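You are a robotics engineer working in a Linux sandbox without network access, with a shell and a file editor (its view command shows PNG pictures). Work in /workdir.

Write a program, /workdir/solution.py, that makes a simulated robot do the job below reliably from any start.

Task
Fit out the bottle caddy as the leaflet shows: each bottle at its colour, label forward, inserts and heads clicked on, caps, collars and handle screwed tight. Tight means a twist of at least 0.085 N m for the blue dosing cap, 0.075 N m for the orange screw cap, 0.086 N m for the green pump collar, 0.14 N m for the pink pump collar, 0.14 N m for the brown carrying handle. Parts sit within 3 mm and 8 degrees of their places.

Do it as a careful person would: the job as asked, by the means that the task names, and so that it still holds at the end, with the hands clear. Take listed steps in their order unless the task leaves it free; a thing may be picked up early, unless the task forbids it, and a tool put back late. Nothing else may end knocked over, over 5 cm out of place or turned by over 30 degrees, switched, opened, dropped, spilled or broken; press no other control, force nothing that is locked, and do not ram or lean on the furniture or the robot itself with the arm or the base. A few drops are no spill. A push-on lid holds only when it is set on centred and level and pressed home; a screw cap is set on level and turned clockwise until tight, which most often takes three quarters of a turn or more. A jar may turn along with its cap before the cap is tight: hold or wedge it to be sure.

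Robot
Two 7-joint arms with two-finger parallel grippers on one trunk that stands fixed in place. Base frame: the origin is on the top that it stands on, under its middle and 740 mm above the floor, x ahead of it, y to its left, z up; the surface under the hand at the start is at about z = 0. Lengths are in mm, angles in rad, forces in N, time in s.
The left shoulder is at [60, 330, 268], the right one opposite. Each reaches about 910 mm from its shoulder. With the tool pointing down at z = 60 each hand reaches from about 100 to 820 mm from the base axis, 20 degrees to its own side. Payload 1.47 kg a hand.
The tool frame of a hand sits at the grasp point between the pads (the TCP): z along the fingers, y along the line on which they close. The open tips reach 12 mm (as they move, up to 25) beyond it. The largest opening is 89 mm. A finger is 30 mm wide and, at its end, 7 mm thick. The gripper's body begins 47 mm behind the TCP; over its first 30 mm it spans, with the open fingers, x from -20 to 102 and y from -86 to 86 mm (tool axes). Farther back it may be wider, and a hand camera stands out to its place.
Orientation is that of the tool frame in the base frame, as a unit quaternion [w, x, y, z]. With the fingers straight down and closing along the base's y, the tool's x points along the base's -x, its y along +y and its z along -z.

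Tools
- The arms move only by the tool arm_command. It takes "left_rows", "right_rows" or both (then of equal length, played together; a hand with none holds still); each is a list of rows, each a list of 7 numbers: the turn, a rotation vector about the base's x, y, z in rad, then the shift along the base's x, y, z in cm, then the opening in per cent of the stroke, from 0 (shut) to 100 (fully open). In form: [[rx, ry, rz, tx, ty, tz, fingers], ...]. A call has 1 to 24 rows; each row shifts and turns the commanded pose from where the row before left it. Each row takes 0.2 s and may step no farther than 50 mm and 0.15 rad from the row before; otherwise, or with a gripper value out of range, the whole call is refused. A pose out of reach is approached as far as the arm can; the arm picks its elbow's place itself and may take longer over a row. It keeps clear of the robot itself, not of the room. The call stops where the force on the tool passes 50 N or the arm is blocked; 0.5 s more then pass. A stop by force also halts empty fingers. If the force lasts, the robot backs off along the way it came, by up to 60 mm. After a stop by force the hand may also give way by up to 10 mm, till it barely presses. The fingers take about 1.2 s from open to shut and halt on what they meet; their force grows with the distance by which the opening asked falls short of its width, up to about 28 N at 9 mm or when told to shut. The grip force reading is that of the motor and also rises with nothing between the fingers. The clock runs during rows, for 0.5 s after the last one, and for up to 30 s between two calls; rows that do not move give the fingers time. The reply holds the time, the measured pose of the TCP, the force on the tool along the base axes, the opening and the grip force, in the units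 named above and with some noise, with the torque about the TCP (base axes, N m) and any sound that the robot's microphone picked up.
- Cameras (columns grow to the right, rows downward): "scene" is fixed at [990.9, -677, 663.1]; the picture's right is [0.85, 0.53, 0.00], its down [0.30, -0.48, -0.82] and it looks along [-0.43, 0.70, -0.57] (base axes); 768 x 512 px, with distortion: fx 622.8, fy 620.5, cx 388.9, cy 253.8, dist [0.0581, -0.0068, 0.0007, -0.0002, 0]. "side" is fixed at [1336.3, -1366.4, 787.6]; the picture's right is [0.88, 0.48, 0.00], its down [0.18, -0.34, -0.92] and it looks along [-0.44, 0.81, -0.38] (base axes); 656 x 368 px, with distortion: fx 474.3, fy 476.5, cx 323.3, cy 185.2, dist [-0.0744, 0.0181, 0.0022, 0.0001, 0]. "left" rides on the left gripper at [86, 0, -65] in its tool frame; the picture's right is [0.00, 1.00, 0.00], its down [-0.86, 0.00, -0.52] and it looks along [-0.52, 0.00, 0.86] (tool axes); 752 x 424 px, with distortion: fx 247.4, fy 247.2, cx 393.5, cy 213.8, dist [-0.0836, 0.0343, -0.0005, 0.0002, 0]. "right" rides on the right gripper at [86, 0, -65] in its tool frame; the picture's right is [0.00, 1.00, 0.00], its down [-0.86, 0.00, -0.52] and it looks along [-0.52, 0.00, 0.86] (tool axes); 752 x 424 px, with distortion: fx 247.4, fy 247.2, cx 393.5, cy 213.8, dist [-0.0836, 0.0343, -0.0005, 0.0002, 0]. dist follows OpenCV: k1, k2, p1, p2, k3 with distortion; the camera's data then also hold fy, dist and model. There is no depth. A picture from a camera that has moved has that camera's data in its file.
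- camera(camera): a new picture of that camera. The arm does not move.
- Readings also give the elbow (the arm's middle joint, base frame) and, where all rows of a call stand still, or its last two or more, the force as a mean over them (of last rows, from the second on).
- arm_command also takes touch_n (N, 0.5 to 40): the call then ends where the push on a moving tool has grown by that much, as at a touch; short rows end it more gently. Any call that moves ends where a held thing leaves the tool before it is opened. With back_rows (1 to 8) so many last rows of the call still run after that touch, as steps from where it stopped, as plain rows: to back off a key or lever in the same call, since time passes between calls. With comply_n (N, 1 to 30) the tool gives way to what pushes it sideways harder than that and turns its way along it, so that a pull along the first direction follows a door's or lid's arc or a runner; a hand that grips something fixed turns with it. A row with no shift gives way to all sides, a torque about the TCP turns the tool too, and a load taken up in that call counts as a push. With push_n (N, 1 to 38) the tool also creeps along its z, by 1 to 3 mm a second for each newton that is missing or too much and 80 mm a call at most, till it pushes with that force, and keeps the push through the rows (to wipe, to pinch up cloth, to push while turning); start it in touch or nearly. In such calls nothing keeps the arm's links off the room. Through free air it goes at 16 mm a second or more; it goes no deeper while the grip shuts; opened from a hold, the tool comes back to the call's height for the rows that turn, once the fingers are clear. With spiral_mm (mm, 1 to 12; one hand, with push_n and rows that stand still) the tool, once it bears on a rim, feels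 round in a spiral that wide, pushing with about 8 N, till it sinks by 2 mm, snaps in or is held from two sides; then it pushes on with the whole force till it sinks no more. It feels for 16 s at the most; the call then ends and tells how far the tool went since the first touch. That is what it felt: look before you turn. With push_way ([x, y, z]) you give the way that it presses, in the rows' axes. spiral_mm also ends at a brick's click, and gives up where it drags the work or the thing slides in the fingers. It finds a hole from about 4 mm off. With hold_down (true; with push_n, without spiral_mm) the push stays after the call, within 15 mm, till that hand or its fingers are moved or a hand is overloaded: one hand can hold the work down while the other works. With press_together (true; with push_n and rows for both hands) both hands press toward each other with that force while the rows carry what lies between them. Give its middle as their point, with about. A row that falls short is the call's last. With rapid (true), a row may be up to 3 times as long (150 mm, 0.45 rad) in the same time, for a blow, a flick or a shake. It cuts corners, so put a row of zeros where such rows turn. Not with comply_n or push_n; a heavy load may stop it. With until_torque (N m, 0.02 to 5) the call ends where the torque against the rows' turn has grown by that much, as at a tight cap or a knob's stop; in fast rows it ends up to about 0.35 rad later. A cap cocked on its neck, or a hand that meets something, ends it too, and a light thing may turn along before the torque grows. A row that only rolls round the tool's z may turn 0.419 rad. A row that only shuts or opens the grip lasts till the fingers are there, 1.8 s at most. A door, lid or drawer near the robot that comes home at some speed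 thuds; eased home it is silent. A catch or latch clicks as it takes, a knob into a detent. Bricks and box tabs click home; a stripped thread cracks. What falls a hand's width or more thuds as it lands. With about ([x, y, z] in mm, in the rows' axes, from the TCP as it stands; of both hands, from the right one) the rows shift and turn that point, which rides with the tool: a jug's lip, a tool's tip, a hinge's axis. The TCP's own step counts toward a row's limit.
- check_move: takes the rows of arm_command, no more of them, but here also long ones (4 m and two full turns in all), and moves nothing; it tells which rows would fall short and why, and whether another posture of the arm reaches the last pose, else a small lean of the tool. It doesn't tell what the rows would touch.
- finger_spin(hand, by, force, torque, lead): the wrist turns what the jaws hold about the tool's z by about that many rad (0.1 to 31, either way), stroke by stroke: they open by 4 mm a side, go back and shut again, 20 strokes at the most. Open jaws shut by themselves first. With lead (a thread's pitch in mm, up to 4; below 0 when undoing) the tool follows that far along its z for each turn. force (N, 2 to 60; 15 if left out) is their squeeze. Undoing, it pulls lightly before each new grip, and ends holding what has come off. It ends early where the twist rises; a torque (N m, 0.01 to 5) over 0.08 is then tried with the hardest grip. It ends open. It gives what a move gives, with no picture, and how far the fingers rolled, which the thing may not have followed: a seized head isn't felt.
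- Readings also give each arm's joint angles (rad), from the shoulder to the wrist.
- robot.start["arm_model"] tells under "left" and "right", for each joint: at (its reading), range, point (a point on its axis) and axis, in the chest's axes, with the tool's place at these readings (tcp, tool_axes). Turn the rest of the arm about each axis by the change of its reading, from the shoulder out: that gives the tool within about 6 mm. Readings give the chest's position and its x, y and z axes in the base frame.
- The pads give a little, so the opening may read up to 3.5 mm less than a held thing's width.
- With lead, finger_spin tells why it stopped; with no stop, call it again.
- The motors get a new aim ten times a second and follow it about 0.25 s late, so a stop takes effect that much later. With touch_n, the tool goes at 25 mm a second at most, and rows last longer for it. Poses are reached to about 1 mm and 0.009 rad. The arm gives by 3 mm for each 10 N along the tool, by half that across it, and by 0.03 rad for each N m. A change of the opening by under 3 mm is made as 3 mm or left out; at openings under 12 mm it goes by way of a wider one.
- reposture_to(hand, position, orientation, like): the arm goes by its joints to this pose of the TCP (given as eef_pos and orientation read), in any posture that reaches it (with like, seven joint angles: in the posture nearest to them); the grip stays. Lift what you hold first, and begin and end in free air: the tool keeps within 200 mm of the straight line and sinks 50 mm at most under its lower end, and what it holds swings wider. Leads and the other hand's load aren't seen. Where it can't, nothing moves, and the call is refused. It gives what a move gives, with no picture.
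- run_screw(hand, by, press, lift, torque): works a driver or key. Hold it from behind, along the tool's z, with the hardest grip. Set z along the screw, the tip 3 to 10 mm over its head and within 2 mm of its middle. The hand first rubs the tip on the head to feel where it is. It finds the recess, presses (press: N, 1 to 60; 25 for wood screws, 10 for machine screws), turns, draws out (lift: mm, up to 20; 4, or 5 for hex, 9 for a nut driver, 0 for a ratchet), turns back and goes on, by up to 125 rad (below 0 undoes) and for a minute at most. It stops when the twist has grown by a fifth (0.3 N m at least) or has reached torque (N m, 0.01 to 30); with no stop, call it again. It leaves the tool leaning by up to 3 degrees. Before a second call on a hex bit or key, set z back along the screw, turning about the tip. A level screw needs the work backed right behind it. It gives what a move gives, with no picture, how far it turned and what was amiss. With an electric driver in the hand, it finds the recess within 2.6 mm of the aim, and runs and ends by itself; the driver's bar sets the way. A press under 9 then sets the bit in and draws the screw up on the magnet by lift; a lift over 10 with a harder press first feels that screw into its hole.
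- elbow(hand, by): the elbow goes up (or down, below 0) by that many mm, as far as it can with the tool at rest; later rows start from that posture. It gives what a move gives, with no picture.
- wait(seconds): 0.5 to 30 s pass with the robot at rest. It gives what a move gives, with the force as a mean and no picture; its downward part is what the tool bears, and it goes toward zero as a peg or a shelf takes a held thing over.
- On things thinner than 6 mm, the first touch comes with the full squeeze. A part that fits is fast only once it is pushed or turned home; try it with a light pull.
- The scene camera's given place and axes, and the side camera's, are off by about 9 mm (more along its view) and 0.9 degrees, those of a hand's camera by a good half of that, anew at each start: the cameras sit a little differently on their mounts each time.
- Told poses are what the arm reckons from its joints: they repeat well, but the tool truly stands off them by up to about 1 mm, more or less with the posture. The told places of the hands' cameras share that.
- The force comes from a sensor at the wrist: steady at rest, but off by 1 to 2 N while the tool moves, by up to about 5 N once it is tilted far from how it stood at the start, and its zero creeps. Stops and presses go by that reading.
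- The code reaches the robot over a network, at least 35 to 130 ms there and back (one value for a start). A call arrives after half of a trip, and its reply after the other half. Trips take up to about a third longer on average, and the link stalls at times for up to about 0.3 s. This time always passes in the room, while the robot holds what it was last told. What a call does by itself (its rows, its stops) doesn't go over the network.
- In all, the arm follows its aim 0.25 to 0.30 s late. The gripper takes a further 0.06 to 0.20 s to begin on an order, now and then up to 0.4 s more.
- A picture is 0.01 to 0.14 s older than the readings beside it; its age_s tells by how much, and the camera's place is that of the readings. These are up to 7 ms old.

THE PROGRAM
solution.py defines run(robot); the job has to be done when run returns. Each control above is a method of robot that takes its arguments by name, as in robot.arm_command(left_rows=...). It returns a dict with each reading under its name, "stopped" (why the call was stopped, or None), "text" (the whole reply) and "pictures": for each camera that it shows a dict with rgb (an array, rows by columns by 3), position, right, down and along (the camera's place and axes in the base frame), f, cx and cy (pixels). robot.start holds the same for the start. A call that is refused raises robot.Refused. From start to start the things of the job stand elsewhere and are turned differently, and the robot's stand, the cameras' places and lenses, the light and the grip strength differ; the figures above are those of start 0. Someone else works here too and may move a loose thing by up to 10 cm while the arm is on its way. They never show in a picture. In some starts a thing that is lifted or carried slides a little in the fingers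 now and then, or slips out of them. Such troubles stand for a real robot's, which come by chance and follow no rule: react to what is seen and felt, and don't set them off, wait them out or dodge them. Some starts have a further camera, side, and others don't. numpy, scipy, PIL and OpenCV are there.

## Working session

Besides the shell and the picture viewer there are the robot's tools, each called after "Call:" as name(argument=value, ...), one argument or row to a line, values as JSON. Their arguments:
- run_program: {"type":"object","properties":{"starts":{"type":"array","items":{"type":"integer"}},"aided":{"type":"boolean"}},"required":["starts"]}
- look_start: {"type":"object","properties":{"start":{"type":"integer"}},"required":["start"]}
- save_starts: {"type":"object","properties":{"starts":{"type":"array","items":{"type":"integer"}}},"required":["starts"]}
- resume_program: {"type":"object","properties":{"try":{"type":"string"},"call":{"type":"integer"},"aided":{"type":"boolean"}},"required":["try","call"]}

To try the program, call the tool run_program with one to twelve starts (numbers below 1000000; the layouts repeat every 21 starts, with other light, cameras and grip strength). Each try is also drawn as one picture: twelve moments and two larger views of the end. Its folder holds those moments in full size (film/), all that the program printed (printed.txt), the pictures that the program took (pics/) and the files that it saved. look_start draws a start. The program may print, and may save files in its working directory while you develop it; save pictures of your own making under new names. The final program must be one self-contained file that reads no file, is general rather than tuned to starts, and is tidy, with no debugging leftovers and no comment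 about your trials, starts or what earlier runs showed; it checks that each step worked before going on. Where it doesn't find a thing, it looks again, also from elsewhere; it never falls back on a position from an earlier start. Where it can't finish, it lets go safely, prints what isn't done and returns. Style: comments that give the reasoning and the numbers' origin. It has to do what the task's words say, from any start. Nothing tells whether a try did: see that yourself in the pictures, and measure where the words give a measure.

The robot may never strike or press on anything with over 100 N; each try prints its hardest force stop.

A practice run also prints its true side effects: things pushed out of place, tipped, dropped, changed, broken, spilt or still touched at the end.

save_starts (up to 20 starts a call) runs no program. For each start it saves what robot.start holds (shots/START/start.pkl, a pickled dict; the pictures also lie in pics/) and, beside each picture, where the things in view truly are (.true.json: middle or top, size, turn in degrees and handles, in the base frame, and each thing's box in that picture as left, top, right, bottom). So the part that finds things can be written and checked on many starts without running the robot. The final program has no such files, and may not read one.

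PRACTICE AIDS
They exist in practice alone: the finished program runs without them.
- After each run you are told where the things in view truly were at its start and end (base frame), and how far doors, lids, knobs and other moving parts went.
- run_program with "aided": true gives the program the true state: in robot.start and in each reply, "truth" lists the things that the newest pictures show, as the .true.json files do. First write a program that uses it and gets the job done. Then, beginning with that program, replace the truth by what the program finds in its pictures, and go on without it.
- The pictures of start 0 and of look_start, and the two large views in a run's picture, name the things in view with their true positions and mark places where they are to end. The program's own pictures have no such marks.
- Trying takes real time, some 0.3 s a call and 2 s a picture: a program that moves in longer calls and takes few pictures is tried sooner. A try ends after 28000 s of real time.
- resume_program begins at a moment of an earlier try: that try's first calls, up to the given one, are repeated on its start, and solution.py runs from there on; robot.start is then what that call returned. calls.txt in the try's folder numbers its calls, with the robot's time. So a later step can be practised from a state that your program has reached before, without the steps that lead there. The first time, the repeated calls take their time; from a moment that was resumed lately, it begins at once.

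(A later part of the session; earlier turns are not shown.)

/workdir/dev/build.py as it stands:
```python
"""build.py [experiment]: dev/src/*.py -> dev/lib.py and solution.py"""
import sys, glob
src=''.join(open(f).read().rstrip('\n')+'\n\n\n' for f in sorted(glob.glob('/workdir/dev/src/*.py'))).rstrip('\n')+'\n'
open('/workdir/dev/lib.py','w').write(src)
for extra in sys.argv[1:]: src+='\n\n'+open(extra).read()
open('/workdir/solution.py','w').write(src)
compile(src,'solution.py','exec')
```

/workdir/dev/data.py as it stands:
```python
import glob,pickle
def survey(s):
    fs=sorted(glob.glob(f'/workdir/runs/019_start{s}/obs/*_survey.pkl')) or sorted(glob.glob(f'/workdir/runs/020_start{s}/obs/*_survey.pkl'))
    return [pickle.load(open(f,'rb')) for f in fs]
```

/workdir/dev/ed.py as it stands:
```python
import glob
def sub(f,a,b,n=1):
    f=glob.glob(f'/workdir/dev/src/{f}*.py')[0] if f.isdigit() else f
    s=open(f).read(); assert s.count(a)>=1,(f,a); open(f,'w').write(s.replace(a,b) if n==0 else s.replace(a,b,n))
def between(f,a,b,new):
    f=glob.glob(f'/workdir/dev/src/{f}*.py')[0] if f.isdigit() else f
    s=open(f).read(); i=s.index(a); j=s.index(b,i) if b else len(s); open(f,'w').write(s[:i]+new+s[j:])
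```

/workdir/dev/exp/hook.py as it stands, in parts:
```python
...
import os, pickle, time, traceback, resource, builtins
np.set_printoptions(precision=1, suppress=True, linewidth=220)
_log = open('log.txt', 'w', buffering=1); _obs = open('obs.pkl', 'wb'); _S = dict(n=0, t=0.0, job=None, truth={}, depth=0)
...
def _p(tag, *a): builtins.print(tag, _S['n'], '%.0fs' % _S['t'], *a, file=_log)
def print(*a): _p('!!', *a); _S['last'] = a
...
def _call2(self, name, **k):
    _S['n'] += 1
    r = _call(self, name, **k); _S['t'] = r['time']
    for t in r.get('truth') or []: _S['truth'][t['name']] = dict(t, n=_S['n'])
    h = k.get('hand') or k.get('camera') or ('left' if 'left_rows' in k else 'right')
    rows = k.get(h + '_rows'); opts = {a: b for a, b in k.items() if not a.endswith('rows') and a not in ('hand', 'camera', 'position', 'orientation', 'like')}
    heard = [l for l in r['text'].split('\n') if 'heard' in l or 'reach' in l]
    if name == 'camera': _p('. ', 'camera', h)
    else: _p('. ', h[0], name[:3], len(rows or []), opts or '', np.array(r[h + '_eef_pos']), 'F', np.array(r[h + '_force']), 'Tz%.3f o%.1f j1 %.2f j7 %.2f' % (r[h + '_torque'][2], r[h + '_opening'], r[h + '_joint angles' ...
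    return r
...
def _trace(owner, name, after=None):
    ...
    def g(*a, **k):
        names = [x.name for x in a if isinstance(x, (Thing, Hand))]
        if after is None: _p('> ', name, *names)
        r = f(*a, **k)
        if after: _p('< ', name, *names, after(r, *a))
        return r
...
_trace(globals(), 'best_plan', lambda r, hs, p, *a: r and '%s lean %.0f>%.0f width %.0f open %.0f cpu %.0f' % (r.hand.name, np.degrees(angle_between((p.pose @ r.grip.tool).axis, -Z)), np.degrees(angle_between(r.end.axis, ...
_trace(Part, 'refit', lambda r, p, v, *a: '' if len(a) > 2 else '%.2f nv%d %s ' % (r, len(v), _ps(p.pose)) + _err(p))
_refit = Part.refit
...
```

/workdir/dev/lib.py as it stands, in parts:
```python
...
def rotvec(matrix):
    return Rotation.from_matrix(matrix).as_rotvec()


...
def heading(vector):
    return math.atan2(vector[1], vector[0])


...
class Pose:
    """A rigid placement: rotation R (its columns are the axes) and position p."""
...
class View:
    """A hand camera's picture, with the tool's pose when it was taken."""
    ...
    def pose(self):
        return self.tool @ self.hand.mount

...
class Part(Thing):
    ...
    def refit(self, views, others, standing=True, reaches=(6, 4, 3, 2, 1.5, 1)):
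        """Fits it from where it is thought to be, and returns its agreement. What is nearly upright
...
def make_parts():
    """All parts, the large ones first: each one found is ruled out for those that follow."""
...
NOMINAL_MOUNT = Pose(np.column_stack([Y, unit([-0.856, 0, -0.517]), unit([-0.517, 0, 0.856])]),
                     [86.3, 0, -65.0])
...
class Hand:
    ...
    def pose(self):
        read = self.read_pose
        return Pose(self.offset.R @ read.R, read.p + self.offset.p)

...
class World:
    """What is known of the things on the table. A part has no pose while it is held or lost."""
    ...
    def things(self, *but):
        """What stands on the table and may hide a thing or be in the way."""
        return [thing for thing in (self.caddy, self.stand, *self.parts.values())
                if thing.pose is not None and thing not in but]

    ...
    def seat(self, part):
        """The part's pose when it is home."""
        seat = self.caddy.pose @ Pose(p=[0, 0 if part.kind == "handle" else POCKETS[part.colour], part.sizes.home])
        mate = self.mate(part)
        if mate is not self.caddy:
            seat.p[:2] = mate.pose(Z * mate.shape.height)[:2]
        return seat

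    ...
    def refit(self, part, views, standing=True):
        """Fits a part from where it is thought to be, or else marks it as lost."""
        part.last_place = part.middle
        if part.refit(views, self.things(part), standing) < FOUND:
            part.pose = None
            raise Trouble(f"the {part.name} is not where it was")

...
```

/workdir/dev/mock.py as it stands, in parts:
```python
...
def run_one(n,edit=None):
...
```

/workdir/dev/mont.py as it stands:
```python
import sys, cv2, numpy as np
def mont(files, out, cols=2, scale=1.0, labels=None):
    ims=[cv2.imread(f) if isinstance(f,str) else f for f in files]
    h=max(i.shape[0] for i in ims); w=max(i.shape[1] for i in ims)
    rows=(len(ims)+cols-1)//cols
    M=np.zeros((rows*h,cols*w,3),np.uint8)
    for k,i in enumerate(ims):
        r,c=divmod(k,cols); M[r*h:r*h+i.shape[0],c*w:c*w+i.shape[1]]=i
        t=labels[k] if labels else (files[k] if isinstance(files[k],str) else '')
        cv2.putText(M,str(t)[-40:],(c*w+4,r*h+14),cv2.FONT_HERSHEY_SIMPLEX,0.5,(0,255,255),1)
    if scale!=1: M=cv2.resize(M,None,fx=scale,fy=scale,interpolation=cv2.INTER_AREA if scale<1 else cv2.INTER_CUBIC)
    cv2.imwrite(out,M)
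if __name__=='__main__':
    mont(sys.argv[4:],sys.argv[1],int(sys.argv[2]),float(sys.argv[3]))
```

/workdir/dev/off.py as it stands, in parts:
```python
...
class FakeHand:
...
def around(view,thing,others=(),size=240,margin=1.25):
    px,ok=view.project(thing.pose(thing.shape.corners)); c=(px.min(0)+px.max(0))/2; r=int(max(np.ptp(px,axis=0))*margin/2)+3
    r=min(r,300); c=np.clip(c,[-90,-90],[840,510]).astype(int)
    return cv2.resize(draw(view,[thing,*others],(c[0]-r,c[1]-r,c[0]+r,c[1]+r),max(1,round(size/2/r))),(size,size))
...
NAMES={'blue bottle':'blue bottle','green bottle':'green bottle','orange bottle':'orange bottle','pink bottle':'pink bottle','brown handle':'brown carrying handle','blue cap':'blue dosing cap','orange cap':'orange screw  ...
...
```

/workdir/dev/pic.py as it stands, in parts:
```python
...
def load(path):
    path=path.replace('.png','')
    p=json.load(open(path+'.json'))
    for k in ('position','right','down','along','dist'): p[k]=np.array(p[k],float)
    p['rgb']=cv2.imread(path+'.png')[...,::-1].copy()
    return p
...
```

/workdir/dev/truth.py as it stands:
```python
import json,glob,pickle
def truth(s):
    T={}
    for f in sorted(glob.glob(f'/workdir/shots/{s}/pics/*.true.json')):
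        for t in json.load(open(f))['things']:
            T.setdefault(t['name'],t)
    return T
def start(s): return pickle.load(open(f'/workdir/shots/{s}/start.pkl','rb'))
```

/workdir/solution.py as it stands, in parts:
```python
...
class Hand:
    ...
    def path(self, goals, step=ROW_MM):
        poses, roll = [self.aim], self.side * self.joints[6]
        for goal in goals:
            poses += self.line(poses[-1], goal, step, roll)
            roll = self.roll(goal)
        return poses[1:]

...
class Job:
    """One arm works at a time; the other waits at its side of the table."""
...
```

Call:
run_program(
  starts=[2,6],
  aided=true,
)

```text
start 2: the program ran to its end; ended at 19 s after 9 calls; force stops 0; side effects: none; picture: runs/023_start2/film.png
truly, at the start (base frame, mm): wooden bottle caddy middle [402.0, -83.0, 33.0], turned -100.0 degrees; blue bottle middle [402.0, -378.0, 58.0], turned 90.0 degrees; green bottle middle [526.0, -257.0, 58.0], turned 9.0 degrees; orange bottle middle [503.0, -417.0, 58.0], turned -73.0 degrees; pink bottle middle [388.0, -305.0, 58.0], turned 123.0 degrees; thin spray pump middle [405.0, 137.0, 71.0], turned 90.0 degrees; thick foam pump middle [482.0, 192.0, 20.0], turned -11.0 degrees; pale blue pour spout middle [647.0, -266.0, 19.0], turned -69.0 degrees; blue dosing cap middle [572.0, -388.0, 24.0], turned -50.0 degrees; pale orange dropper plug middle [583.0, -35.0, 17.0], turned -139.0 degrees; orange screw cap middle [550.0, -159.0, 22.0], turned -172.0 degrees; green pump collar middle [562.0, 171.0, 17.0], turned -5.0 degrees; green spray head middle [573.0, 289.0, 17.0], turned 121.0 degrees; pink pump collar middle [513.0, 78.0, 17.0], turned 160.0 degrees; pink foam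 head middle [517.0, 216.0, 17.0], turned 90.0 degrees; brown carrying handle middle [629.0, 14.0, 19.0], turned -82.0 degrees
truly, at the end (base frame, mm): wooden bottle caddy middle [402.0, -83.0, 33.0], turned -100.0 degrees; blue bottle middle [402.0, -378.0, 58.0], turned 90.0 degrees; green bottle middle [526.0, -257.0, 58.0], turned 9.0 degrees; orange bottle middle [503.0, -417.0, 58.0], turned -73.0 degrees; pink bottle middle [388.0, -305.0, 58.0], turned 123.0 degrees; thin spray pump middle [405.0, 137.0, 71.0], turned 90.0 degrees; thick foam pump middle [482.0, 192.0, 20.0], turned -11.0 degrees; pale blue pour spout middle [647.0, -266.0, 19.0], turned -69.0 degrees; blue dosing cap middle [572.0, -388.0, 24.0], turned -50.0 degrees; pale orange dropper plug middle [583.0, -35.0, 17.0], turned -139.0 degrees; orange screw cap middle [550.0, -159.0, 22.0], turned -172.0 degrees; green pump collar middle [562.0, 171.0, 17.0], turned -5.0 degrees; green spray head middle [573.0, 289.0, 17.0], turned 121.0 degrees; pink pump collar middle [513.0, 78.0, 17.0], turned 160.0 degrees; pink foam head middle [517.0, 216.0, 17.0], turned 90.0 degrees; brown carrying handle middle [629.0, 14.0, 19.0], turned -82.0 degrees
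 r[\'time\']\n                                          ~^^^^^^^^\nKeyError: \'time\'\n',) cpu 1 147MB

start 6: the program ran to its end; ended at 17 s after 10 calls; force stops 0; side effects: none; picture: runs/023_start6/film.png
truly, at the start (base frame, mm): wooden bottle caddy middle [425.0, -70.0, 33.0], turned 90.0 degrees; blue bottle middle [385.0, -314.0, 58.0], turned -47.0 degrees; green bottle middle [500.0, -285.0, 58.0], turned 90.0 degrees; orange bottle middle [472.0, -416.0, 58.0], turned -111.0 degrees; pink bottle middle [342.0, -233.0, 58.0], turned 175.0 degrees; thin spray pump middle [400.0, 145.0, 71.0], turned 90.0 degrees; thick foam pump middle [604.0, 230.0, 20.0], turned 3.0 degrees; pale blue pour spout middle [507.0, -232.0, 19.0], turned 91.0 degrees; blue dosing cap middle [567.0, -457.0, 24.0], turned -69.0 degrees; pale orange dropper plug middle [524.0, -62.0, 17.0], turned 51.0 degrees; orange screw cap middle [590.0, -212.0, 22.0], turned 90.0 degrees; green pump collar middle [602.0, 65.0, 17.0], turned -14.0 degrees; green spray head middle [559.0, 227.0, 17.0], turned -40.0 degrees; pink pump collar middle [476.0, 165.0, 17.0], turned 118.0 degrees; pink foam head middle [483.0, 225.0, 17.0], turned -5.0 degrees; brown carrying handle middle [636.0, 14.0, 18.0], turned 67.0 degrees
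truly, at the end (base frame, mm): wooden bottle caddy middle [425.0, -70.0, 33.0], turned 90.0 degrees; blue bottle middle [385.0, -314.0, 58.0], turned -47.0 degrees; green bottle middle [500.0, -285.0, 58.0], turned 90.0 degrees; orange bottle middle [472.0, -416.0, 58.0], turned -111.0 degrees; pink bottle middle [342.0, -233.0, 58.0], turned 175.0 degrees; thin spray pump middle [400.0, 145.0, 71.0], turned 90.0 degrees; thick foam pump middle [604.0, 230.0, 20.0], turned 3.0 degrees; pale blue pour spout middle [507.0, -232.0, 19.0], turned 91.0 degrees; blue dosing cap middle [567.0, -457.0, 24.0], turned -69.0 degrees; pale orange dropper plug middle [524.0, -62.0, 17.0], turned 51.0 degrees; orange screw cap middle [590.0, -212.0, 22.0], turned 90.0 degrees; green pump collar middle [602.0, 65.0, 17.0], turned -14.0 degrees; green spray head middle [559.0, 227.0, 17.0], turned -40.0 degrees; pink pump collar middle [476.0, 165.0, 17.0], turned 118.0 degrees; pink foam head middle [483.0, 225.0, 17.0], turned -5.0 degrees; brown carrying handle middle [636.0, 14.0, 18.0], turned 67.0 degrees
 r[\'time\']\n                                          ~^^^^^^^^\nKeyError: \'time\'\n',) cpu 1 147MB
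```

```bash
cd /workdir/dev; sed -i "s/_S\['t'\] = r\['time'\]/_S['t'] = self.readings['time']/; s/for l in r\['text'\].split/for l in r.get('text','').split/" exp/hook.py; python build.py exp/hook.py; mkdir -p /tmp/hk; cat > hooktest.py <<'EOF'
import sys,os; os.chdir('/tmp/hk'); sys.path[:0]=['/workdir','/workdir/dev']
import solution; sys.modules['lib']=solution
import builtins; pr=solution.print; solution.__all__=[n for n in dir(solution) if n[0]!='_' and n!='print']
import mock
J=solution.Job.__init__
def init(s,r): J(s,r); solution._S['job']=s
solution.Job.__init__=init
mock.run_one(int(sys.argv[1]))
EOF
python hooktest.py 6 2>&1 | tail -8 | cut -c1-300; grep -v "^\. " /tmp/hk/log.txt | head -30 | cut -c1-200; grep -n "camera" ../runs/023_start2/printed.txt | head -3
```

```text
6 t1361 cpu29 12 216 1052 j1 0.25 j7 2.75  pink pump t84 l tool27>57 w34 room20; brown handle t83 l tool42>41 w16 room14
>  6 7s survey
>  16 21s swing_to right
>  33 40s swing_to right
>  46 58s swing_to left
<  63 77s refit blue bottle 0.60 nv0 [ 384.79 -314.57    7.56] t0.0 y-137.3 
<  63 77s refit green bottle 0.60 nv0 [ 499.78 -285.73    7.91] t0.0 y0.7 
<  63 77s refit orange bottle 0.60 nv0 [ 471.27 -417.1     8.13] t0.0 y158.5 
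<  63 77s refit pink bottle 0.60 nv0 [ 341.75 -233.37    7.33] t0.0 y85.7 
<  63 77s refit blue cap 0.60 nv0 [ 566.48 -457.99    7.34] t0.0 y6.5 
<  63 77s refit orange cap 0.60 nv0 [ 590.01 -213.      6.78] t0.0 y3.7 
<  63 77s refit pink collar 0.60 nv0 [476.77 165.07   6.37] t0.0 y-75.3 
<  63 77s refit green collar 0.60 nv0 [603.13  64.99   6.49] t0.0 y151.6 
<  63 77s refit pink head 0.60 nv0 [483.81 231.19   6.93] t0.0 y-95.1 
<  63 77s refit green head 0.60 nv0 [560.69 228.31   6.64] t0.0 y-128.2 
<  63 77s refit blue insert 0.60 nv0 [ 506.81 -232.88    7.38] t0.0 y-83.1 
<  63 77s refit orange insert 0.60 nv0 [524.01 -62.85   7.29] t0.0 y-0.2 
## 63 77s blue bottle cpu 2
<  63 77s best_plan blue bottle right lean 0>0 width 44 open 58 cpu 2
>  63 77s swing_to left
>  66 80s pick blue bottle
<  69 83s refit blue bottle 0.60 nv1 [ 384.79 -314.57    8.  ] t0.0 y-137.3 
<  69 83s refit green bottle 0.60 nv1 [ 499.78 -285.73    8.  ] t0.0 y0.7 
<  69 83s refit orange bottle 0.60 nv1 [ 471.27 -417.1     8.  ] t0.0 y158.5 
<  69 83s refit pink bottle 0.60 nv1 [ 341.75 -233.37    8.  ] t0.0 y85.7 
<  69 83s refit brown handle 0.60 nv0 [709.55  33.53  10.98] t83.3 y-111.0 
<  69 83s refit blue cap 0.60 nv1 [ 566.48 -457.99    8.  ] t0.0 y6.5 
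<  69 83s refit orange cap 0.60 nv0 [ 590.01 -213.      8.  ] t0.0 y3.7 
<  69 83s refit pink collar 0.60 nv0 [476.77 165.07   8.  ] t0.0 y-75.3 
<  69 83s refit green collar 0.60 nv0 [603.13  64.99   8.  ] t0.0 y151.6 
<  69 83s refit pink pump 0.60 nv0 [600.08 284.51  15.03] t83.6 y-94.4 
```

```bash
cd /workdir/dev; python - <<'EOF'
from ed import *
sub('exp/hook.py',"        if after: _p('< ', name, *names, after(r, *a))","        if after and not (name == 'refit' and 'reaches' in k and r > 0.28): _p('< ', name, *names, after(r, *a))")
sub('exp/hook.py',"lambda r, p, v, *a: '' if len(a) > 2 else '%.2f","lambda r, p, v, *a: '%.2f")
sub('exp/hook.py',"np.set_printoptions(precision=1, suppress=True, linewidth=220)","np.set_printoptions(precision=1, suppress=True, linewidth=220, formatter={'float_kind': lambda v: '%.1f' % v})")
EOF
python build.py exp/hook.py
```

```text
(no output)
```

Call:
run_program(
  starts=[2,6],
  aided=true,
)

```text
start 2: the program ran to its end; ended at 607 s after 452 calls; force stops 0; side effects: none; picture: runs/024_start2/film.png
truly, at the start (base frame, mm): wooden bottle caddy middle [402.0, -83.0, 33.0], turned -100.0 degrees; blue bottle middle [402.0, -378.0, 58.0], turned 90.0 degrees; green bottle middle [526.0, -257.0, 58.0], turned 9.0 degrees; orange bottle middle [503.0, -417.0, 58.0], turned -73.0 degrees; pink bottle middle [388.0, -305.0, 58.0], turned 123.0 degrees; thin spray pump middle [405.0, 137.0, 71.0], turned 90.0 degrees; thick foam pump middle [482.0, 192.0, 20.0], turned -11.0 degrees; pale blue pour spout middle [647.0, -266.0, 19.0], turned -69.0 degrees; blue dosing cap middle [572.0, -388.0, 24.0], turned -50.0 degrees; pale orange dropper plug middle [583.0, -35.0, 17.0], turned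 -139.0 degrees; orange screw cap middle [550.0, -159.0, 22.0], turned -172.0 degrees; green pump collar middle [562.0, 171.0, 17.0], turned -5.0 degrees; green spray head middle [573.0, 289.0, 17.0], turned 121.0 degrees; pink pump collar middle [513.0, 78.0, 17.0], turned 160.0 degrees; pink foam head middle [517.0, 216.0, 17.0], turned 90.0 degrees; brown carrying handle middle [629.0, 14.0, 19.0], turned -82.0 degrees
truly, at the end (base frame, mm): wooden bottle caddy middle [402.0, -83.0, 33.0], turned -100.0 degrees; blue bottle middle [423.0, 36.0, 66.0], turned 79.0 degrees; green bottle middle [526.0, -257.0, 58.0], turned 9.0 degrees; orange bottle middle [503.0, -417.0, 58.0], turned -73.0 degrees; pink bottle middle [388.0, -305.0, 58.0], turned 123.0 degrees; thin spray pump middle [405.0, 137.0, 71.0], turned 90.0 degrees; thick foam pump middle [482.0, 192.0, 20.0], turned -11.0 degrees; pale blue pour spout middle [647.0, -266.0, 19.0], turned -69.0 degrees; blue dosing cap middle [572.0, -388.0, 24.0], turned -50.0 degrees; pale orange dropper plug middle [583.0, -35.0, 17.0], turned -139.0 degrees; orange screw cap middle [550.0, -159.0, 22.0], turned -172.0 degrees; green pump collar middle [562.0, 171.0, 17.0], turned -5.0 degrees; green spray head middle [573.0, 289.0, 17.0], turned 121.0 degrees; pink pump collar middle [513.0, 79.0, 17.0], turned 160.0 degrees; pink foam head middle [517.0, 216.0, 17.0], turned 90.0 degrees; brown carrying handle middle [629.0, 14.0, 19.0], turned -82.0 degrees
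green collar, pink pump, green pump, pink head, green head, blue insert, orange insert.',) cpu 62 286MB

start 6: the program ran to its end; ended at 2389 s after 1705 calls; force stops 0; side effects: none; picture: runs/024_start6/film.png
truly, at the start (base frame, mm): wooden bottle caddy middle [425.0, -70.0, 33.0], turned 90.0 degrees; blue bottle middle [385.0, -314.0, 58.0], turned -47.0 degrees; green bottle middle [500.0, -285.0, 58.0], turned 90.0 degrees; orange bottle middle [472.0, -416.0, 58.0], turned -111.0 degrees; pink bottle middle [342.0, -233.0, 58.0], turned 175.0 degrees; thin spray pump middle [400.0, 145.0, 71.0], turned 90.0 degrees; thick foam pump middle [604.0, 230.0, 20.0], turned 3.0 degrees; pale blue pour spout middle [507.0, -232.0, 19.0], turned 91.0 degrees; blue dosing cap middle [567.0, -457.0, 24.0], turned -69.0 degrees; pale orange dropper plug middle [524.0, -62.0, 17.0], turned 51.0 degrees; orange screw cap middle [590.0, -212.0, 22.0], turned 90.0 degrees; green pump collar middle [602.0, 65.0, 17.0], turned -14.0 degrees; green spray head middle [559.0, 227.0, 17.0], turned -40.0 degrees; pink pump collar middle [476.0, 165.0, 17.0], turned 118.0 degrees; pink foam head middle [483.0, 225.0, 17.0], turned -5.0 degrees; brown carrying handle middle [636.0, 14.0, 18.0], turned 67.0 degrees
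truly, at the end (base frame, mm): wooden bottle caddy middle [425.0, -70.0, 33.0], turned 90.0 degrees; blue bottle middle [425.0, -190.0, 66.0], turned 88.0 degrees; green bottle middle [425.0, -120.0, 66.0], turned 93.0 degrees; orange bottle middle [491.0, -348.0, 58.0], turned 88.0 degrees; pink bottle middle [342.0, -233.0, 58.0], turned 175.0 degrees; thin spray pump middle [400.0, 145.0, 71.0], turned 90.0 degrees; thick foam pump middle [604.0, 230.0, 20.0], turned 3.0 degrees; pale blue pour spout middle [507.0, -232.0, 19.0], turned 91.0 degrees; blue dosing cap middle [567.0, -457.0, 24.0], turned -69.0 degrees; pale orange dropper plug middle [524.0, -62.0, 17.0], turned 51.0 degrees; orange screw cap middle [590.0, -212.0, 22.0], turned 90.0 degrees; green pump collar middle [602.0, 65.0, 17.0], turned -14.0 degrees; green spray head middle [559.0, 227.0, 17.0], turned -40.0 degrees; pink pump collar middle [476.0, 165.0, 17.0], turned 118.0 degrees; pink foam head middle [483.0, 225.0, 17.0], turned -5.0 degrees; brown carrying handle middle [637.0, 14.0, 18.0], turned 67.0 degrees
green collar, pink pump, green pump, pink head, green head, blue insert, orange insert.',) cpu 79 286MB
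```

```bash
cd /workdir; grep -v "^\. " runs/024_start2/log.txt | cut -c1-200 | head -70
```

```text
>  5 12s survey
>  24 38s swing_to right
>  32 48s swing_to right
>  45 68s swing_to left
<  62 89s search blue bottle board 0.51 [403.0 -377.3 7.1] t0.2 y1.9 err[1.3 0.9 -0.8] t0/0 y92/90 age0
<  62 89s search green bottle board 0.59 [527.1 -255.8 7.6] t0.2 y-81.4 err[0.9 1.1 -0.3] t0/0 y9/9 age0
<  62 89s search orange bottle board 0.57 [503.6 -417.1 7.4] t0.4 y-162.2 err[0.7 0.1 -0.5] t0/0 y-72/-73 age0
<  62 89s search pink bottle board 0.50 [388.6 -304.1 6.7] t0.1 y32.0 err[0.7 1.0 -1.2] t0/0 y122/123 age0
<  62 89s search brown handle board 0.53 [697.9 -16.8 11.2] t84.7 y115.6 err[0.3 1.1 -0.8] t85/84 y-115/-82 age0
<  62 89s search blue cap board 0.45 [573.2 -386.9 6.5] t0.4 y-0.5 err[1.3 1.1 -2.3] t0/0 y90/-50 age0
<  62 89s search orange cap board 0.64 [551.5 -158.2 7.0] t0.5 y0.2 err[1.5 0.9 -1.3] t1/0 y90/-172 age0
<  62 89s search pink collar board 0.62 [513.7 79.1 7.5] t0.1 y2.8 err[0.7 1.1 -0.7] t0/0 y93/160 age0
<  62 89s search green collar board 0.74 [561.9 172.3 7.7] t1.7 y-177.4 err[0.0 1.1 -0.5] t2/0 y-87/-5 age0
<  62 89s search pink pump board 0.69 [484.4 138.1 14.2] t83.7 y54.6 err[0.1 0.7 0.3] t84/83 y-178/-11 age0
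<  62 89s search green pump board 0.66 [406.3 139.0 14.9] t0.8 y-1.2 err[0.9 1.3 -1.1] t1/0 y89/90 age0
<  62 89s search pink head board 0.46 [511.8 217.6 7.4] t3.8 y-0.9 err[0.3 1.3 -0.6] t4/0 y89/90 age0
<  62 89s search green head board 0.68 [571.5 288.9 7.3] t1.0 y33.5 err[-0.1 0.8 -1.0] t1/0 y123/121 age0
<  62 89s search blue insert board 0.54 [647.8 -265.1 8.0] t0.9 y0.2 err[0.8 0.7 -0.5] t1/0 y90/-69 age0
<  62 89s search orange insert board 0.51 [584.4 -34.4 8.0] t3.7 y131.6 err[0.9 0.9 0.1] t4/0 y-138/-139 age0
## 62 89s blue bottle cpu 44
<  62 89s best_plan blue bottle right lean 0>0 width 44 open 58 cpu 44
>  62 89s swing_to left
>  65 124s pick blue bottle
<  74 133s refit blue bottle 0.60 nv2 [403.0 -377.1 6.9] t0.0 y-0.2 err[1.0 0.8 -1.0] t0/0 y90/90 age0
<  79 139s refit blue bottle 0.59 nv3 [402.9 -376.9 6.9] t0.1 y-0.8 err[1.0 1.1 -1.1] t0/0 y89/90 age0
<  82 142s see_load right d[-0.9 -0.2 -0.6] r[0.1 -1.3 -0.5] err[0.7 1.2 -1.1] t0/0 y90/90 age0
>  82 142s place right
<  90 153s see_load right d[-1.0 -0.2 -0.5] r[0.1 -1.4 -0.9] err[0.6 0.7 -1.4] t0/0 y-100/-100 age0
<  90 153s refit_caddy True [402.9 -82.4 8.0] t0.0 y169.8 err[0.8 0.6 -0.0] t0/0 y-100/-100 age0
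<  95 157s see_load right d[-1.0 -0.3 -0.6] r[0.2 -1.4 -0.8] err[0.5 0.8 -0.9] t0/0 y-100/-100 age0
<  95 157s refit_caddy True [402.9 -82.4 8.0] t0.0 y169.8 err[0.8 0.6 -0.0] t0/0 y-100/-100 age0
>  99 172s fasten right
>  100 173s let_go right
<  113 186s refit_caddy True [403.2 -82.3 8.0] t0.0 y169.7 err[1.1 0.7 -0.0] t0/0 y-100/-100 age0
<  113 186s refit blue bottle 0.71 nv3 [427.8 35.7 15.5] t2.2 y168.8 err[1.7 0.9 -0.5] t2/0 y-101/-100 age0
<  113 186s look_over right blue bottle 3.2 -0.5 lean 2.2 turn -1.0 err[1.7 0.9 -0.5] t2/0 y-101/-100 age0
!! 113 186s blue bottle: the blue bottle is not home
>  113 186s recover blue bottle
>  113 186s review
<  125 202s refit_caddy True [403.1 -82.0 8.0] t0.0 y169.8 err[1.0 1.1 -0.0] t0/0 y-100/-100 age0
<  125 202s best_plan blue bottle left lean 2>0 width 44 open 58 cpu 47
>  126 207s pick blue bottle
<  135 217s refit blue bottle 0.77 nv2 [423.2 35.7 16.3] t0.0 y169.8 err[-0.9 0.7 0.4] t0/0 y-100/-100 age0
<  140 223s refit blue bottle 0.76 nv3 [423.1 35.8 16.1] t0.1 y170.0 err[-0.9 0.8 0.2] t0/0 y-100/-100 age0
<  143 226s see_load left d[-2.0 -0.3 0.1] r[0.2 -1.5 0.6] err[-0.7 0.6 0.0] t0/0 y-100/-100 age0
>  143 226s fasten left
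>  144 227s let_go left
<  157 242s refit_caddy True [403.0 -83.2 8.0] t0.0 y169.8 err[0.9 -0.2 0.0] t0/0 y-100/-100 age0
<  157 242s refit blue bottle 0.75 nv3 [426.6 36.3 16.0] t1.5 y169.0 err[1.2 0.8 0.0] t2/0 y-101/-100 age0
<  157 242s look_over left blue bottle 2.8 -0.0 lean 1.5 turn -0.8 err[1.2 0.8 0.0] t2/0 y-101/-100 age0
!! 157 242s blue bottle: the blue bottle is not home
>  157 242s recover blue bottle
>  157 242s review
<  169 258s refit_caddy True [402.7 -82.8 8.0] t0.0 y169.8 err[0.6 0.2 0.0] t0/0 y-100/-100 age0
<  169 258s best_plan blue bottle left lean 2>0 width 44 open 58 cpu 49
>  169 258s pick blue bottle
<  178 268s refit blue bottle 0.80 nv2 [423.4 35.5 16.3] t0.0 y170.1 err[-0.6 0.5 0.3] t0/0 y-100/-100 age0
<  183 274s refit blue bottle 0.78 nv3 [423.4 35.5 15.9] t0.1 y170.0 err[-0.7 0.5 0.0] t0/0 y-100/-100 age0
<  186 277s see_load left d[-1.8 -0.1 0.2] r[0.0 -1.4 0.6] err[-0.8 0.7 0.0] t0/0 y-100/-100 age0
>  186 277s fasten left
>  187 278s let_go left
<  200 294s refit_caddy True [402.9 -83.0 8.0] t0.0 y169.9 err[0.8 -0.0 0.0] t0/0 y-100/-100 age0
<  200 294s refit blue bottle 0.73 nv3 [426.9 36.0 16.2] t1.8 y170.7 err[1.3 0.9 0.2] t2/0 y-99/-100 age0
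<  200 294s look_over left blue bottle 3.1 0.2 lean 1.8 turn 0.8 err[1.3 0.9 0.2] t2/0 y-99/-100 age0
!! 200 294s blue bottle: the blue bottle is not home
>  200 294s recover blue bottle
>  200 294s review
<  212 309s refit_caddy True [402.5 -82.6 8.0] t0.0 y169.8 err[0.4 0.4 0.0] t0/0 y-100/-100 age0
<  212 309s best_plan blue bottle left lean 2>0 width 44 open 58 cpu 51
>  212 309s pick blue bottle
```

```bash
cd /workdir; cat > dev/lg.sh <<'EOF'
#!/bin/bash
# lg.sh run [from [to]] : events (or all calls with -a)
if [ "$1" = -a ]; then A=1; shift; fi
awk -v a=${2:-0} -v b=${3:-99999} -v all=$A '($2>=a && $2<=b || $2+0==0) && (all || $1!=".")' /workdir/runs/$1/log.txt | sed 's/; the commanded pose is now the measured one//; s/stopped in row/row/; s/(\(left\|right\) hand)//; s/the force on the tool changed by as much as was asked/TOUCH/; s/ age0//; s/  */ /g' | cut -c1-${W:-170}
EOF
chmod +x dev/lg.sh; dev/lg.sh 024_start6 | grep "^!!\|^##\|look_over"; dev/lg.sh 024_start6 | grep -A28 "## .*orange bottle"
```

```text
## 63 84s blue bottle cpu 47
< 114 177s look_over right blue bottle 1.6 -1.1 lean 1.5 turn -3.3 err[-0.7 -0.5 -1.0] t1/0 y87/88
## 114 177s green bottle cpu 49
< 160 228s look_over right green bottle 2.4 -1.3 lean 1.7 turn 2.4 err[-1.3 -0.3 -1.3] t2/0 y92/93
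## 160 228s orange bottle cpu 51
!! 163 232s orange bottle: the blue cap is not where it was
< 226 314s look_over right orange bottle 3.9 -0.7 lean 2.5 turn -0.2 err[-2.0 -0.2 -0.7] t2/0 y90/91
!! 226 314s orange bottle: the orange bottle is not home
!! 469 646s orange bottle: the orange bottle does not enter its seat
!! 697 965s orange bottle: the orange bottle does not enter its seat
!! 954 1328s orange bottle: the orange bottle does not enter its seat
!! 1197 1678s orange bottle: the orange bottle does not enter its seat
!! 1460 2041s orange bottle: the orange bottle does not enter its seat
!! 1692 2370s orange bottle: the orange bottle does not enter its seat
!! 1692 2370s Giving up: the orange bottle could not be fitted.
!! 1705 2389s the right arm has no safe posture for a move
!! 1705 2389s Not done: orange bottle, pink bottle, brown handle, blue cap, orange cap, pink collar, green collar, pink pump, green pump, pink head, green head, blue inse
## 160 228s orange bottle cpu 51
< 160 228s best_plan orange bottle right lean 1>0 width 44 open 58 cpu 51
> 160 228s pick orange bottle
< 163 232s refit blue cap 0.18 nv1 [566.3 -458.1 7.3] t0.0 y-4.5 err[-0.7 -1.1 -1.5] t0/0 y85/-69
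!! 163 232s orange bottle: the blue cap is not where it was
> 163 232s recover orange bottle
> 163 232s review
> 172 245s swing_to right
< 177 250s refit_caddy True [425.1 -70.6 8.0] t0.0 y-0.0 err[0.2 -0.6 0.0] t0/0 y90/90
< 177 250s search blue cap board 0.58 [566.7 -458.2 6.5] t0.3 y3.4 err[-0.3 -1.1 -2.3] t0/0 y93/-69
< 177 250s best_plan orange bottle right lean 1>0 width 44 open 58 cpu 52
> 177 250s pick orange bottle
< 180 256s refit blue cap 0.22 nv1 [566.4 -458.4 6.4] t0.0 y3.4 err[-0.6 -1.4 -2.4] t0/0 y93/-69
< 186 261s refit orange bottle 0.80 nv2 [471.6 -416.9 7.3] t0.1 y159.2 err[-0.4 -0.9 -0.6] t0/0 y-111/-111
< 191 267s refit orange bottle 0.79 nv3 [471.4 -416.8 7.2] t0.2 y159.4 err[-0.5 -0.8 -0.7] t0/0 y-111/-111
< 194 270s see_load right d[-0.6 -0.2 -0.4] r[0.4 -1.1 -0.5] err[-0.7 -1.1 -0.7] t0/0 y-111/-111
> 194 270s place right
< 202 280s see_load right d[-0.6 -0.4 -1.6] r[0.4 -2.3 1.6] err[0.2 -0.7 -1.1] t0/0 y90/90
< 202 280s refit_caddy True [424.9 -70.3 8.0] t0.0 y-0.0 err[-0.0 -0.3 0.0] t0/0 y90/90
< 207 284s see_load right d[-0.1 -0.3 -0.9] r[0.4 -1.3 -1.3] err[-1.4 -0.5 0.4] t0/2 y90/92
< 207 284s refit_caddy True [424.8 -70.3 8.0] t0.0 y-0.0 err[-0.1 -0.3 0.0] t0/0 y90/90
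> 212 299s fasten right
> 213 300s let_go right
< 226 314s refit_caddy True [424.5 -70.6 8.0] t0.0 y-0.0 err[-0.5 -0.6 0.0] t0/0 y90/90
< 226 314s refit orange bottle 0.68 nv3 [420.7 -19.6 15.3] t2.5 y-0.2 err[-2.0 -0.2 -0.7] t2/0 y90/91
< 226 314s look_over right orange bottle 3.9 -0.7 lean 2.5 turn -0.2 err[-2.0 -0.2 -0.7] t2/0 y90/91
!! 226 314s orange bottle: the orange bottle is not home
> 226 314s recover orange bottle
> 226 314s review
```

```bash
cd /workdir; dev/lg.sh 024_start6 226 330; dev/lg.sh -a 024_start6 206 214;  dev/lg.sh -a 024_start6 268 290
```

```text
< 226 314s refit_caddy True [424.5 -70.6 8.0] t0.0 y-0.0 err[-0.5 -0.6 0.0] t0/0 y90/90
< 226 314s refit orange bottle 0.68 nv3 [420.7 -19.6 15.3] t2.5 y-0.2 err[-2.0 -0.2 -0.7] t2/0 y90/91
< 226 314s look_over right orange bottle 3.9 -0.7 lean 2.5 turn -0.2 err[-2.0 -0.2 -0.7] t2/0 y90/91
!! 226 314s orange bottle: the orange bottle is not home
> 226 314s recover orange bottle
> 226 314s review
< 238 330s refit_caddy True [424.6 -70.7 8.0] t0.0 y-0.1 err[-0.3 -0.7 0.0] t0/0 y90/90
< 238 330s best_plan orange bottle right lean 2>0 width 44 open 58 cpu 55
> 238 330s pick orange bottle
< 247 342s refit orange bottle 0.68 nv2 [424.5 -20.6 15.7] t0.0 y0.0 err[-0.3 -0.6 -0.3] t0/0 y90/91
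< 252 348s refit orange bottle 0.66 nv3 [424.5 -20.6 15.3] t0.0 y0.9 err[-0.4 -0.6 -0.6] t0/0 y91/91
< 255 351s see_load right d[-7.8 -0.1 -0.3] r[0.1 -5.3 -0.6] err[-0.4 -0.6 -0.6] t0/0 y90/91
> 255 351s place right
< 262 356s see_load right d[-5.3 0.2 -0.3] r[-0.2 -3.6 -0.7] err[-0.0 -0.4 -0.0] t0/0 y90/91
< 262 356s refit_caddy True [424.4 -70.7 8.0] t0.0 y-0.0 err[-0.6 -0.7 0.0] t0/0 y90/90
< 267 360s see_load right d[-4.6 -0.2 -0.1] r[0.3 -3.3 0.2] err[1.4 -0.3 -0.7] t0/2 y90/91
< 267 360s refit_caddy True [424.4 -70.7 8.0] t0.0 y-0.0 err[-0.5 -0.7 0.0] t0/0 y90/90
< 309 418s see_load right d[-7.1 0.0 0.5] r[-0.1 -4.6 -0.3] err[2.6 -0.5 -0.9] t0/4 y90/92
< 309 418s refit_caddy True [424.4 -70.7 8.0] t0.0 y-0.0 err[-0.5 -0.7 0.0] t0/0 y90/90
. 206 284s r arm 1 [426.8 -19.6 125.2] F [-0.1 -0.2 -0.1] Tz0.010 o44.0 j1 0.56 j7 -2.47 
. 207 284s camera right
< 207 284s see_load right d[-0.1 -0.3 -0.9] r[0.4 -1.3 -1.3] err[-1.4 -0.5 0.4] t0/2 y90/92
< 207 284s refit_caddy True [424.8 -70.3 8.0] t0.0 y-0.0 err[-0.1 -0.3 0.0] t0/0 y90/90
. 208 286s r arm 5 [427.8 -19.8 120.9] F [0.1 -0.2 -0.3] Tz0.010 o44.0 j1 0.56 j7 -2.46 
. 209 287s r arm 5 [427.8 -19.7 120.8] F [0.0 -0.1 -0.2] Tz0.010 o44.0 j1 0.56 j7 -2.46 
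. 210 289s r arm 5 [427.8 -19.3 121.0] F [0.1 -0.1 -0.2] Tz0.000 o44.0 j1 0.56 j7 -2.46 
. 211 294s r arm 24 {'touch_n': 2} [427.4 -19.1 103.9] F [0.0 -0.1 -0.3] Tz0.000 o44.0 j1 0.56 j7 -2.45 
. 212 299s r arm 24 {'touch_n': 2} [427.2 -19.3 92.0] F [0.1 -0.1 0.3] Tz0.010 o44.0 j1 0.56 j7 -2.45 row 21 : TOUCH; the commanded pose now lies on the row's line, as fa
> 212 299s fasten right
. 213 300s r arm 1 [427.2 -19.3 92.0] F [-0.1 -0.2 0.3] Tz0.010 o44.0 j1 0.56 j7 -2.45 
> 213 300s let_go right
. 214 300s r arm 1 [427.2 -19.3 92.0] F [0.0 -0.2 0.3] Tz0.010 o44.0 j1 0.56 j7 -2.45 
. 268 362s r arm 5 [424.0 -19.4 122.7] F [-0.1 -0.4 -0.1] Tz0.010 o44.0 j1 0.50 j7 0.69 
. 269 363s r arm 5 [423.1 -20.4 122.5] F [-0.3 -0.3 -0.2] Tz0.010 o44.0 j1 0.50 j7 0.69 
. 270 365s r arm 5 [423.6 -19.8 122.0] F [-0.1 -0.4 -0.1] Tz0.000 o44.0 j1 0.50 j7 0.69 
. 271 366s r arm 5 [423.4 -20.0 122.1] F [-0.1 -0.3 -0.2] Tz0.010 o44.0 j1 0.50 j7 0.69 
. 272 368s r arm 24 {'touch_n': 2} [423.6 -19.8 119.8] F [0.1 -0.3 0.5] Tz0.000 o44.0 j1 0.50 j7 0.69 row 6 : TOUCH; the commanded pose now lies on the row's line, as far
. 273 369s r arm 1 [423.7 -20.1 122.6] F [-0.1 -0.4 -0.2] Tz0.010 o44.0 j1 0.50 j7 0.69 
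. 274 370s r arm 5 [422.0 -19.7 122.6] F [0.0 -0.5 -0.2] Tz0.010 o44.0 j1 0.50 j7 0.68 
. 275 372s r arm 5 [422.4 -20.1 122.5] F [-0.1 -0.4 -0.1] Tz0.000 o44.0 j1 0.50 j7 0.68 
. 276 374s r arm 24 {'touch_n': 2} [422.4 -20.2 120.1] F [0.2 -0.4 0.5] Tz0.000 o44.0 j1 0.50 j7 0.68 row 6 : TOUCH; the commanded pose now lies on the row's line, as far
. 277 375s r arm 1 [422.3 -20.4 122.7] F [0.0 -0.4 -0.4] Tz0.000 o44.0 j1 0.50 j7 0.68 
. 278 376s r arm 5 [424.7 -19.9 122.3] F [-0.1 -0.4 -0.2] Tz0.000 o44.0 j1 0.50 j7 0.68 
. 279 378s r arm 5 [423.8 -19.7 121.7] F [0.0 -0.3 -0.2] Tz0.000 o44.0 j1 0.50 j7 0.68 
. 280 379s r arm 5 [424.0 -19.6 122.2] F [0.0 -0.3 -0.2] Tz0.000 o44.0 j1 0.50 j7 0.68 
. 281 381s r arm 5 [424.5 -20.1 122.5] F [-0.1 -0.4 -0.2] Tz0.000 o44.0 j1 0.50 j7 0.68 
. 282 383s r arm 24 {'touch_n': 2} [424.8 -19.8 119.6] F [-0.1 -0.3 0.4] Tz0.000 o44.0 j1 0.50 j7 0.68 row 6 : TOUCH; the commanded pose now lies on the row's line, as fa
. 283 384s r arm 1 [424.0 -20.8 122.5] F [0.0 -0.3 0.0] Tz0.000 o44.0 j1 0.50 j7 0.68 
. 284 385s r arm 5 [422.8 -20.8 122.2] F [-0.1 -0.4 0.0] Tz0.000 o44.0 j1 0.50 j7 0.69 
. 285 387s r arm 24 {'touch_n': 2} [422.5 -20.8 120.0] F [0.1 -0.2 0.6] Tz0.000 o44.0 j1 0.50 j7 0.69 row 6 : TOUCH; the commanded pose now lies on the row's line, as far
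. 286 388s r arm 1 [422.2 -20.6 122.7] F [-0.2 -0.3 -0.3] Tz0.000 o44.0 j1 0.50 j7 0.69 
. 287 389s r arm 5 [422.7 -18.6 122.3] F [-0.1 -0.5 -0.1] Tz0.000 o44.0 j1 0.50 j7 0.68 
. 288 391s r arm 5 [423.1 -19.1 122.1] F [0.0 -0.4 -0.1] Tz0.000 o44.0 j1 0.50 j7 0.68 
. 289 393s r arm 24 {'touch_n': 2} [423.4 -19.2 119.7] F [0.1 -0.3 0.5] Tz0.000 o44.0 j1 0.50 j7 0.68 row 6 : TOUCH; the commanded pose now lies on the row's line, as far
. 290 393s r arm 1 [423.2 -19.2 122.8] F [-0.2 -0.4 -0.1] Tz0.000 o44.0 j1 0.50 j7 0.68 
```

```bash
cd /workdir/dev; cat > rv.py <<'EOF'
"""replay helpers: views and states of a try"""
from off import *
import json
def records(run):
    f=open(f'/workdir/runs/{run}/obs.pkl','rb'); out=[]
    try:
        while True: out.append(pickle.load(f))
    except (EOFError,pickle.UnpicklingError): return out
class Try:
    def __init__(s,run): s.run=run; s.R={r['n']:r for r in records(run) if r['kind']=='view'}; s.hands={n:FakeHand(n) for n in('left','right')}; s.off=0
    def calls(s,a=0,b=1e9): return [n for n in s.R if a<=n<=b]
    def world(s,n):
        r=s.R[n]; w=World()
        for t in (w.board,w.caddy,w.stand,w.leaflet,*w.parts.values()): t.pose=r['poses'][t.name] and Pose(*r['poses'][t.name])
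        w.fitted=[w.parts[k] for k in r['fitted']]
        for p in w.parts.values(): p.last_place=r['last'][p.name]
        return w
    def view(s,n,keep=False):
        r=s.R[n]; h=s.hands[r['hand']]; d=r['hands'][h.name]
        if not keep: h.mount=Pose(*d['mount']); h.balance=d['balance']
        h.opening=d['opening']; h.load=d['load'] and make_parts()[d['load']]; h.hold=d['hold'] and Pose(*d['hold'])
        f=f'/workdir/runs/{s.run}/pics/{n:03d}_{h.name}'; p=json.load(open(f+'.json')); p['rgb']=np.ascontiguousarray(cv2.imread(f+'.png')[...,::-1])
        v=View(p,h,Pose(*r['tool'])); v.n=n; v.truth=r['truth']; return v
    def views(s,a,b): return [s.view(n) for n in s.calls(a,b)]
def err(part,v,pose=None):
    t=v.truth.get(NAMES.get(part.name,'wooden bottle caddy')); pose=pose or part.pose
    return 'err%s t%.1f/%.0f y%.1f/%.0f'%(pose((part.shape.low+part.shape.high)/2)-t['centre'],np.degrees(pose.tilt),t['tilt'],np.degrees(heading(pose.R[:,1])),t['yaw']) if t else '-'
def sheet(ims,cols=5,path='/tmp/a.png'):
    ims=list(ims); ims+=[ims[0]*0]*(-len(ims)%cols); cv2.imwrite(path,np.vstack([np.hstack(ims[i:i+cols]) for i in range(0,len(ims),cols)]))
EOF
cat > a_.py <<'EOF'
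from rv import *
T=Try('024_start6'); print(T.calls(158,230)); ims=[]
w=T.world(163); v=T.view(163); c=w.parts['blue cap']; c.refit([v],w.things(c)); ims.append(around(v,c,w.things(c),size=330,margin=1.5))
w=T.world(226); V=T.views(214,226); b=w.parts['orange bottle']
for st in (False,True):
    b.pose=w.seat(b); print(b.refit(V,w.things(b),st),err(b,V[-1]),b.pose.p)
ims+=[around(v,b,w.things(b),size=330) for v in V]
sheet(ims,4)
EOF
python a_.py; cat ../runs/024_start6/pics/163_right.json | head -c 600
```

```text
[160, 163, 166, 169, 172, 177, 180, 183, 186, 191, 194, 199, 202, 207, 220, 223, 226, 229]Traceback (most recent call last):
  File "/workdir/dev/a_.py", line 3, in <module>
    w=T.world(163); v=T.view(163); c=w.parts['blue cap']; c.refit([v],w.things(c)); ims.append(around(v,c,w.things(c),size=330,margin=1.5))
                      ~~~~~~^^^^^
  File "/workdir/dev/rv.py", line 22, in view
    f=f'/workdir/runs/{s.run}/pics/{n:03d}_{h.name}'; p=json.load(open(f+'.json')); p['rgb']=np.ascontiguousarray(cv2.imread(f+'.png')[...,::-1])
                                                                  ~~~~^^^^^^^^^^^
FileNotFoundError: [Errno 2] No such file or directory: '/workdir/runs/024_start6/pics/163_right.json'
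cat: ../runs/024_start6/pics/163_right.json: No such file or directory
```

```bash
cd /workdir; ls runs/024_start6/pics | tr '\n' ' ' | sed 's/[0-9]*_[a-z]*.json //g' | cut -c1-1500; echo; ls runs/024_start2/pics | wc -l; du -sh runs/024_start6; sed -n '160,166p' runs/024_start6/calls.txt; ls runs/024_start6
```

```text
000_left.png 000_right.png 000_scene.png 000_side.png 013_right.png 016_right.png 020_right.png 026_right.png 029_right.png 033_right.png 036_right.png 040_right.png 049_left.png 052_left.png 056_left.png 062_left.png 065_left.png 069_left.png 072_left.png 076_left.png 084_right.png 087_right.png 090_right.png 096_right.png 099_right.png 1016_right.png 1019_right.png 1022_right.png 1025_right.png 1028_right.png 1031_right.png 1036_right.png 104_right.png 1081_right.png 109_right.png 1127_right.png 115_right.png 1169_right.png 1218_right.png 1266_right.png 1276_right.png 1281_right.png 1284_right.png 1287_right.png 128_right.png 1290_right.png 1293_right.png 1296_right.png 1301_right.png 1304_right.png 1308_right.png 1311_right.png 1316_right.png 132_right.png 1357_right.png 135_right.png 138_right.png 1401_right.png 141_right.png 1440_right.png 145_right.png 1484_right.png 150_right.png 1530_right.png 1533_right.png 1536_right.png 153_right.png 1540_right.png 1543_right.png 1546_right.png 1551_right.png 158_right.png 1596_right.png 161_right.png 1642_right.png 166_right.png 1684_right.png 1726_right.png 1767_right.png 179_right.png 182_right.png 185_right.png 189_right.png 192_right.png 195_right.png 199_right.png 204_right.png 207_right.png 211_right.png 214_right.png 219_right.png 222_right.png 228_right.png 231_right.png 236_right.png 251_right.png 254_right.png 257_right.png 260_right.png 263_right.png 267_right.png 270_right.png 273_right.png 276_right.png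 279_right.png 

242
70M	runs/024_start6
160 227.7 s camera
161 231.5 s arm_command
162 232.3 s arm_command
163 232.3 s camera
164 236.2 s arm_command
165 237.0 s arm_command
166 237.1 s camera
calls.txt
film
film.png
first.pkl
log.txt
obs.pkl
pics
printed.txt
solution.py
```

```bash
cd /workdir/dev; python - <<'EOF'
from ed import *
sub('rv.py',"s.off=0","s.F=dict(zip(s.R,sorted((f[:-4] for f in glob.glob(f'/workdir/runs/{run}/pics/*.png') if '/000_' not in f),key=lambda f:int(f.split('/')[-1].split('_')[0]))[-len(s.R):]))")
sub('rv.py',"f=f'/workdir/runs/{s.run}/pics/{n:03d}_{h.name}';","f=s.F[n];")
EOF
cat > a_.py <<'EOF'
from rv import *
T=Try('024_start6'); ims=[]
w=T.world(163); v=T.view(163); c=w.parts['blue cap']; c.refit([v],w.things(c)); ims.append(around(v,c,w.things(c),size=400,margin=1.5))
w=T.world(226); V=T.views(214,226); b=w.parts['orange bottle']
for st in (True,False):
    b.pose=w.seat(b); print(b.refit(V,w.things(b),st),err(b,V[-1]),b.pose.p)
ims+=[around(v,b,w.things(b),size=400) for v in V[:2]]
for n in (194,255,262):
    v=T.view(n); w=T.world(n); ims.append(around(v,v.load,w.things(),size=400))
sheet(ims,3); print(v.hand.mount.p,np.degrees(rotvec(v.hand.mount.R@NOMINAL_MOUNT.R.T)))
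EOF
python a_.py
```

```text
0.6413727876985266 err[-0.8  -0.51 -0.89] t0.0/0 y90.4/91 [424.09 -20.52  15.04]
0.6787669211530518 err[-2.05 -0.21 -0.7 ] t2.5/0 y89.8/91 [420.75 -19.65  15.28]
[ 85.7   -4.95 -68.61] [ 0.18 -0.08  0.14]
```

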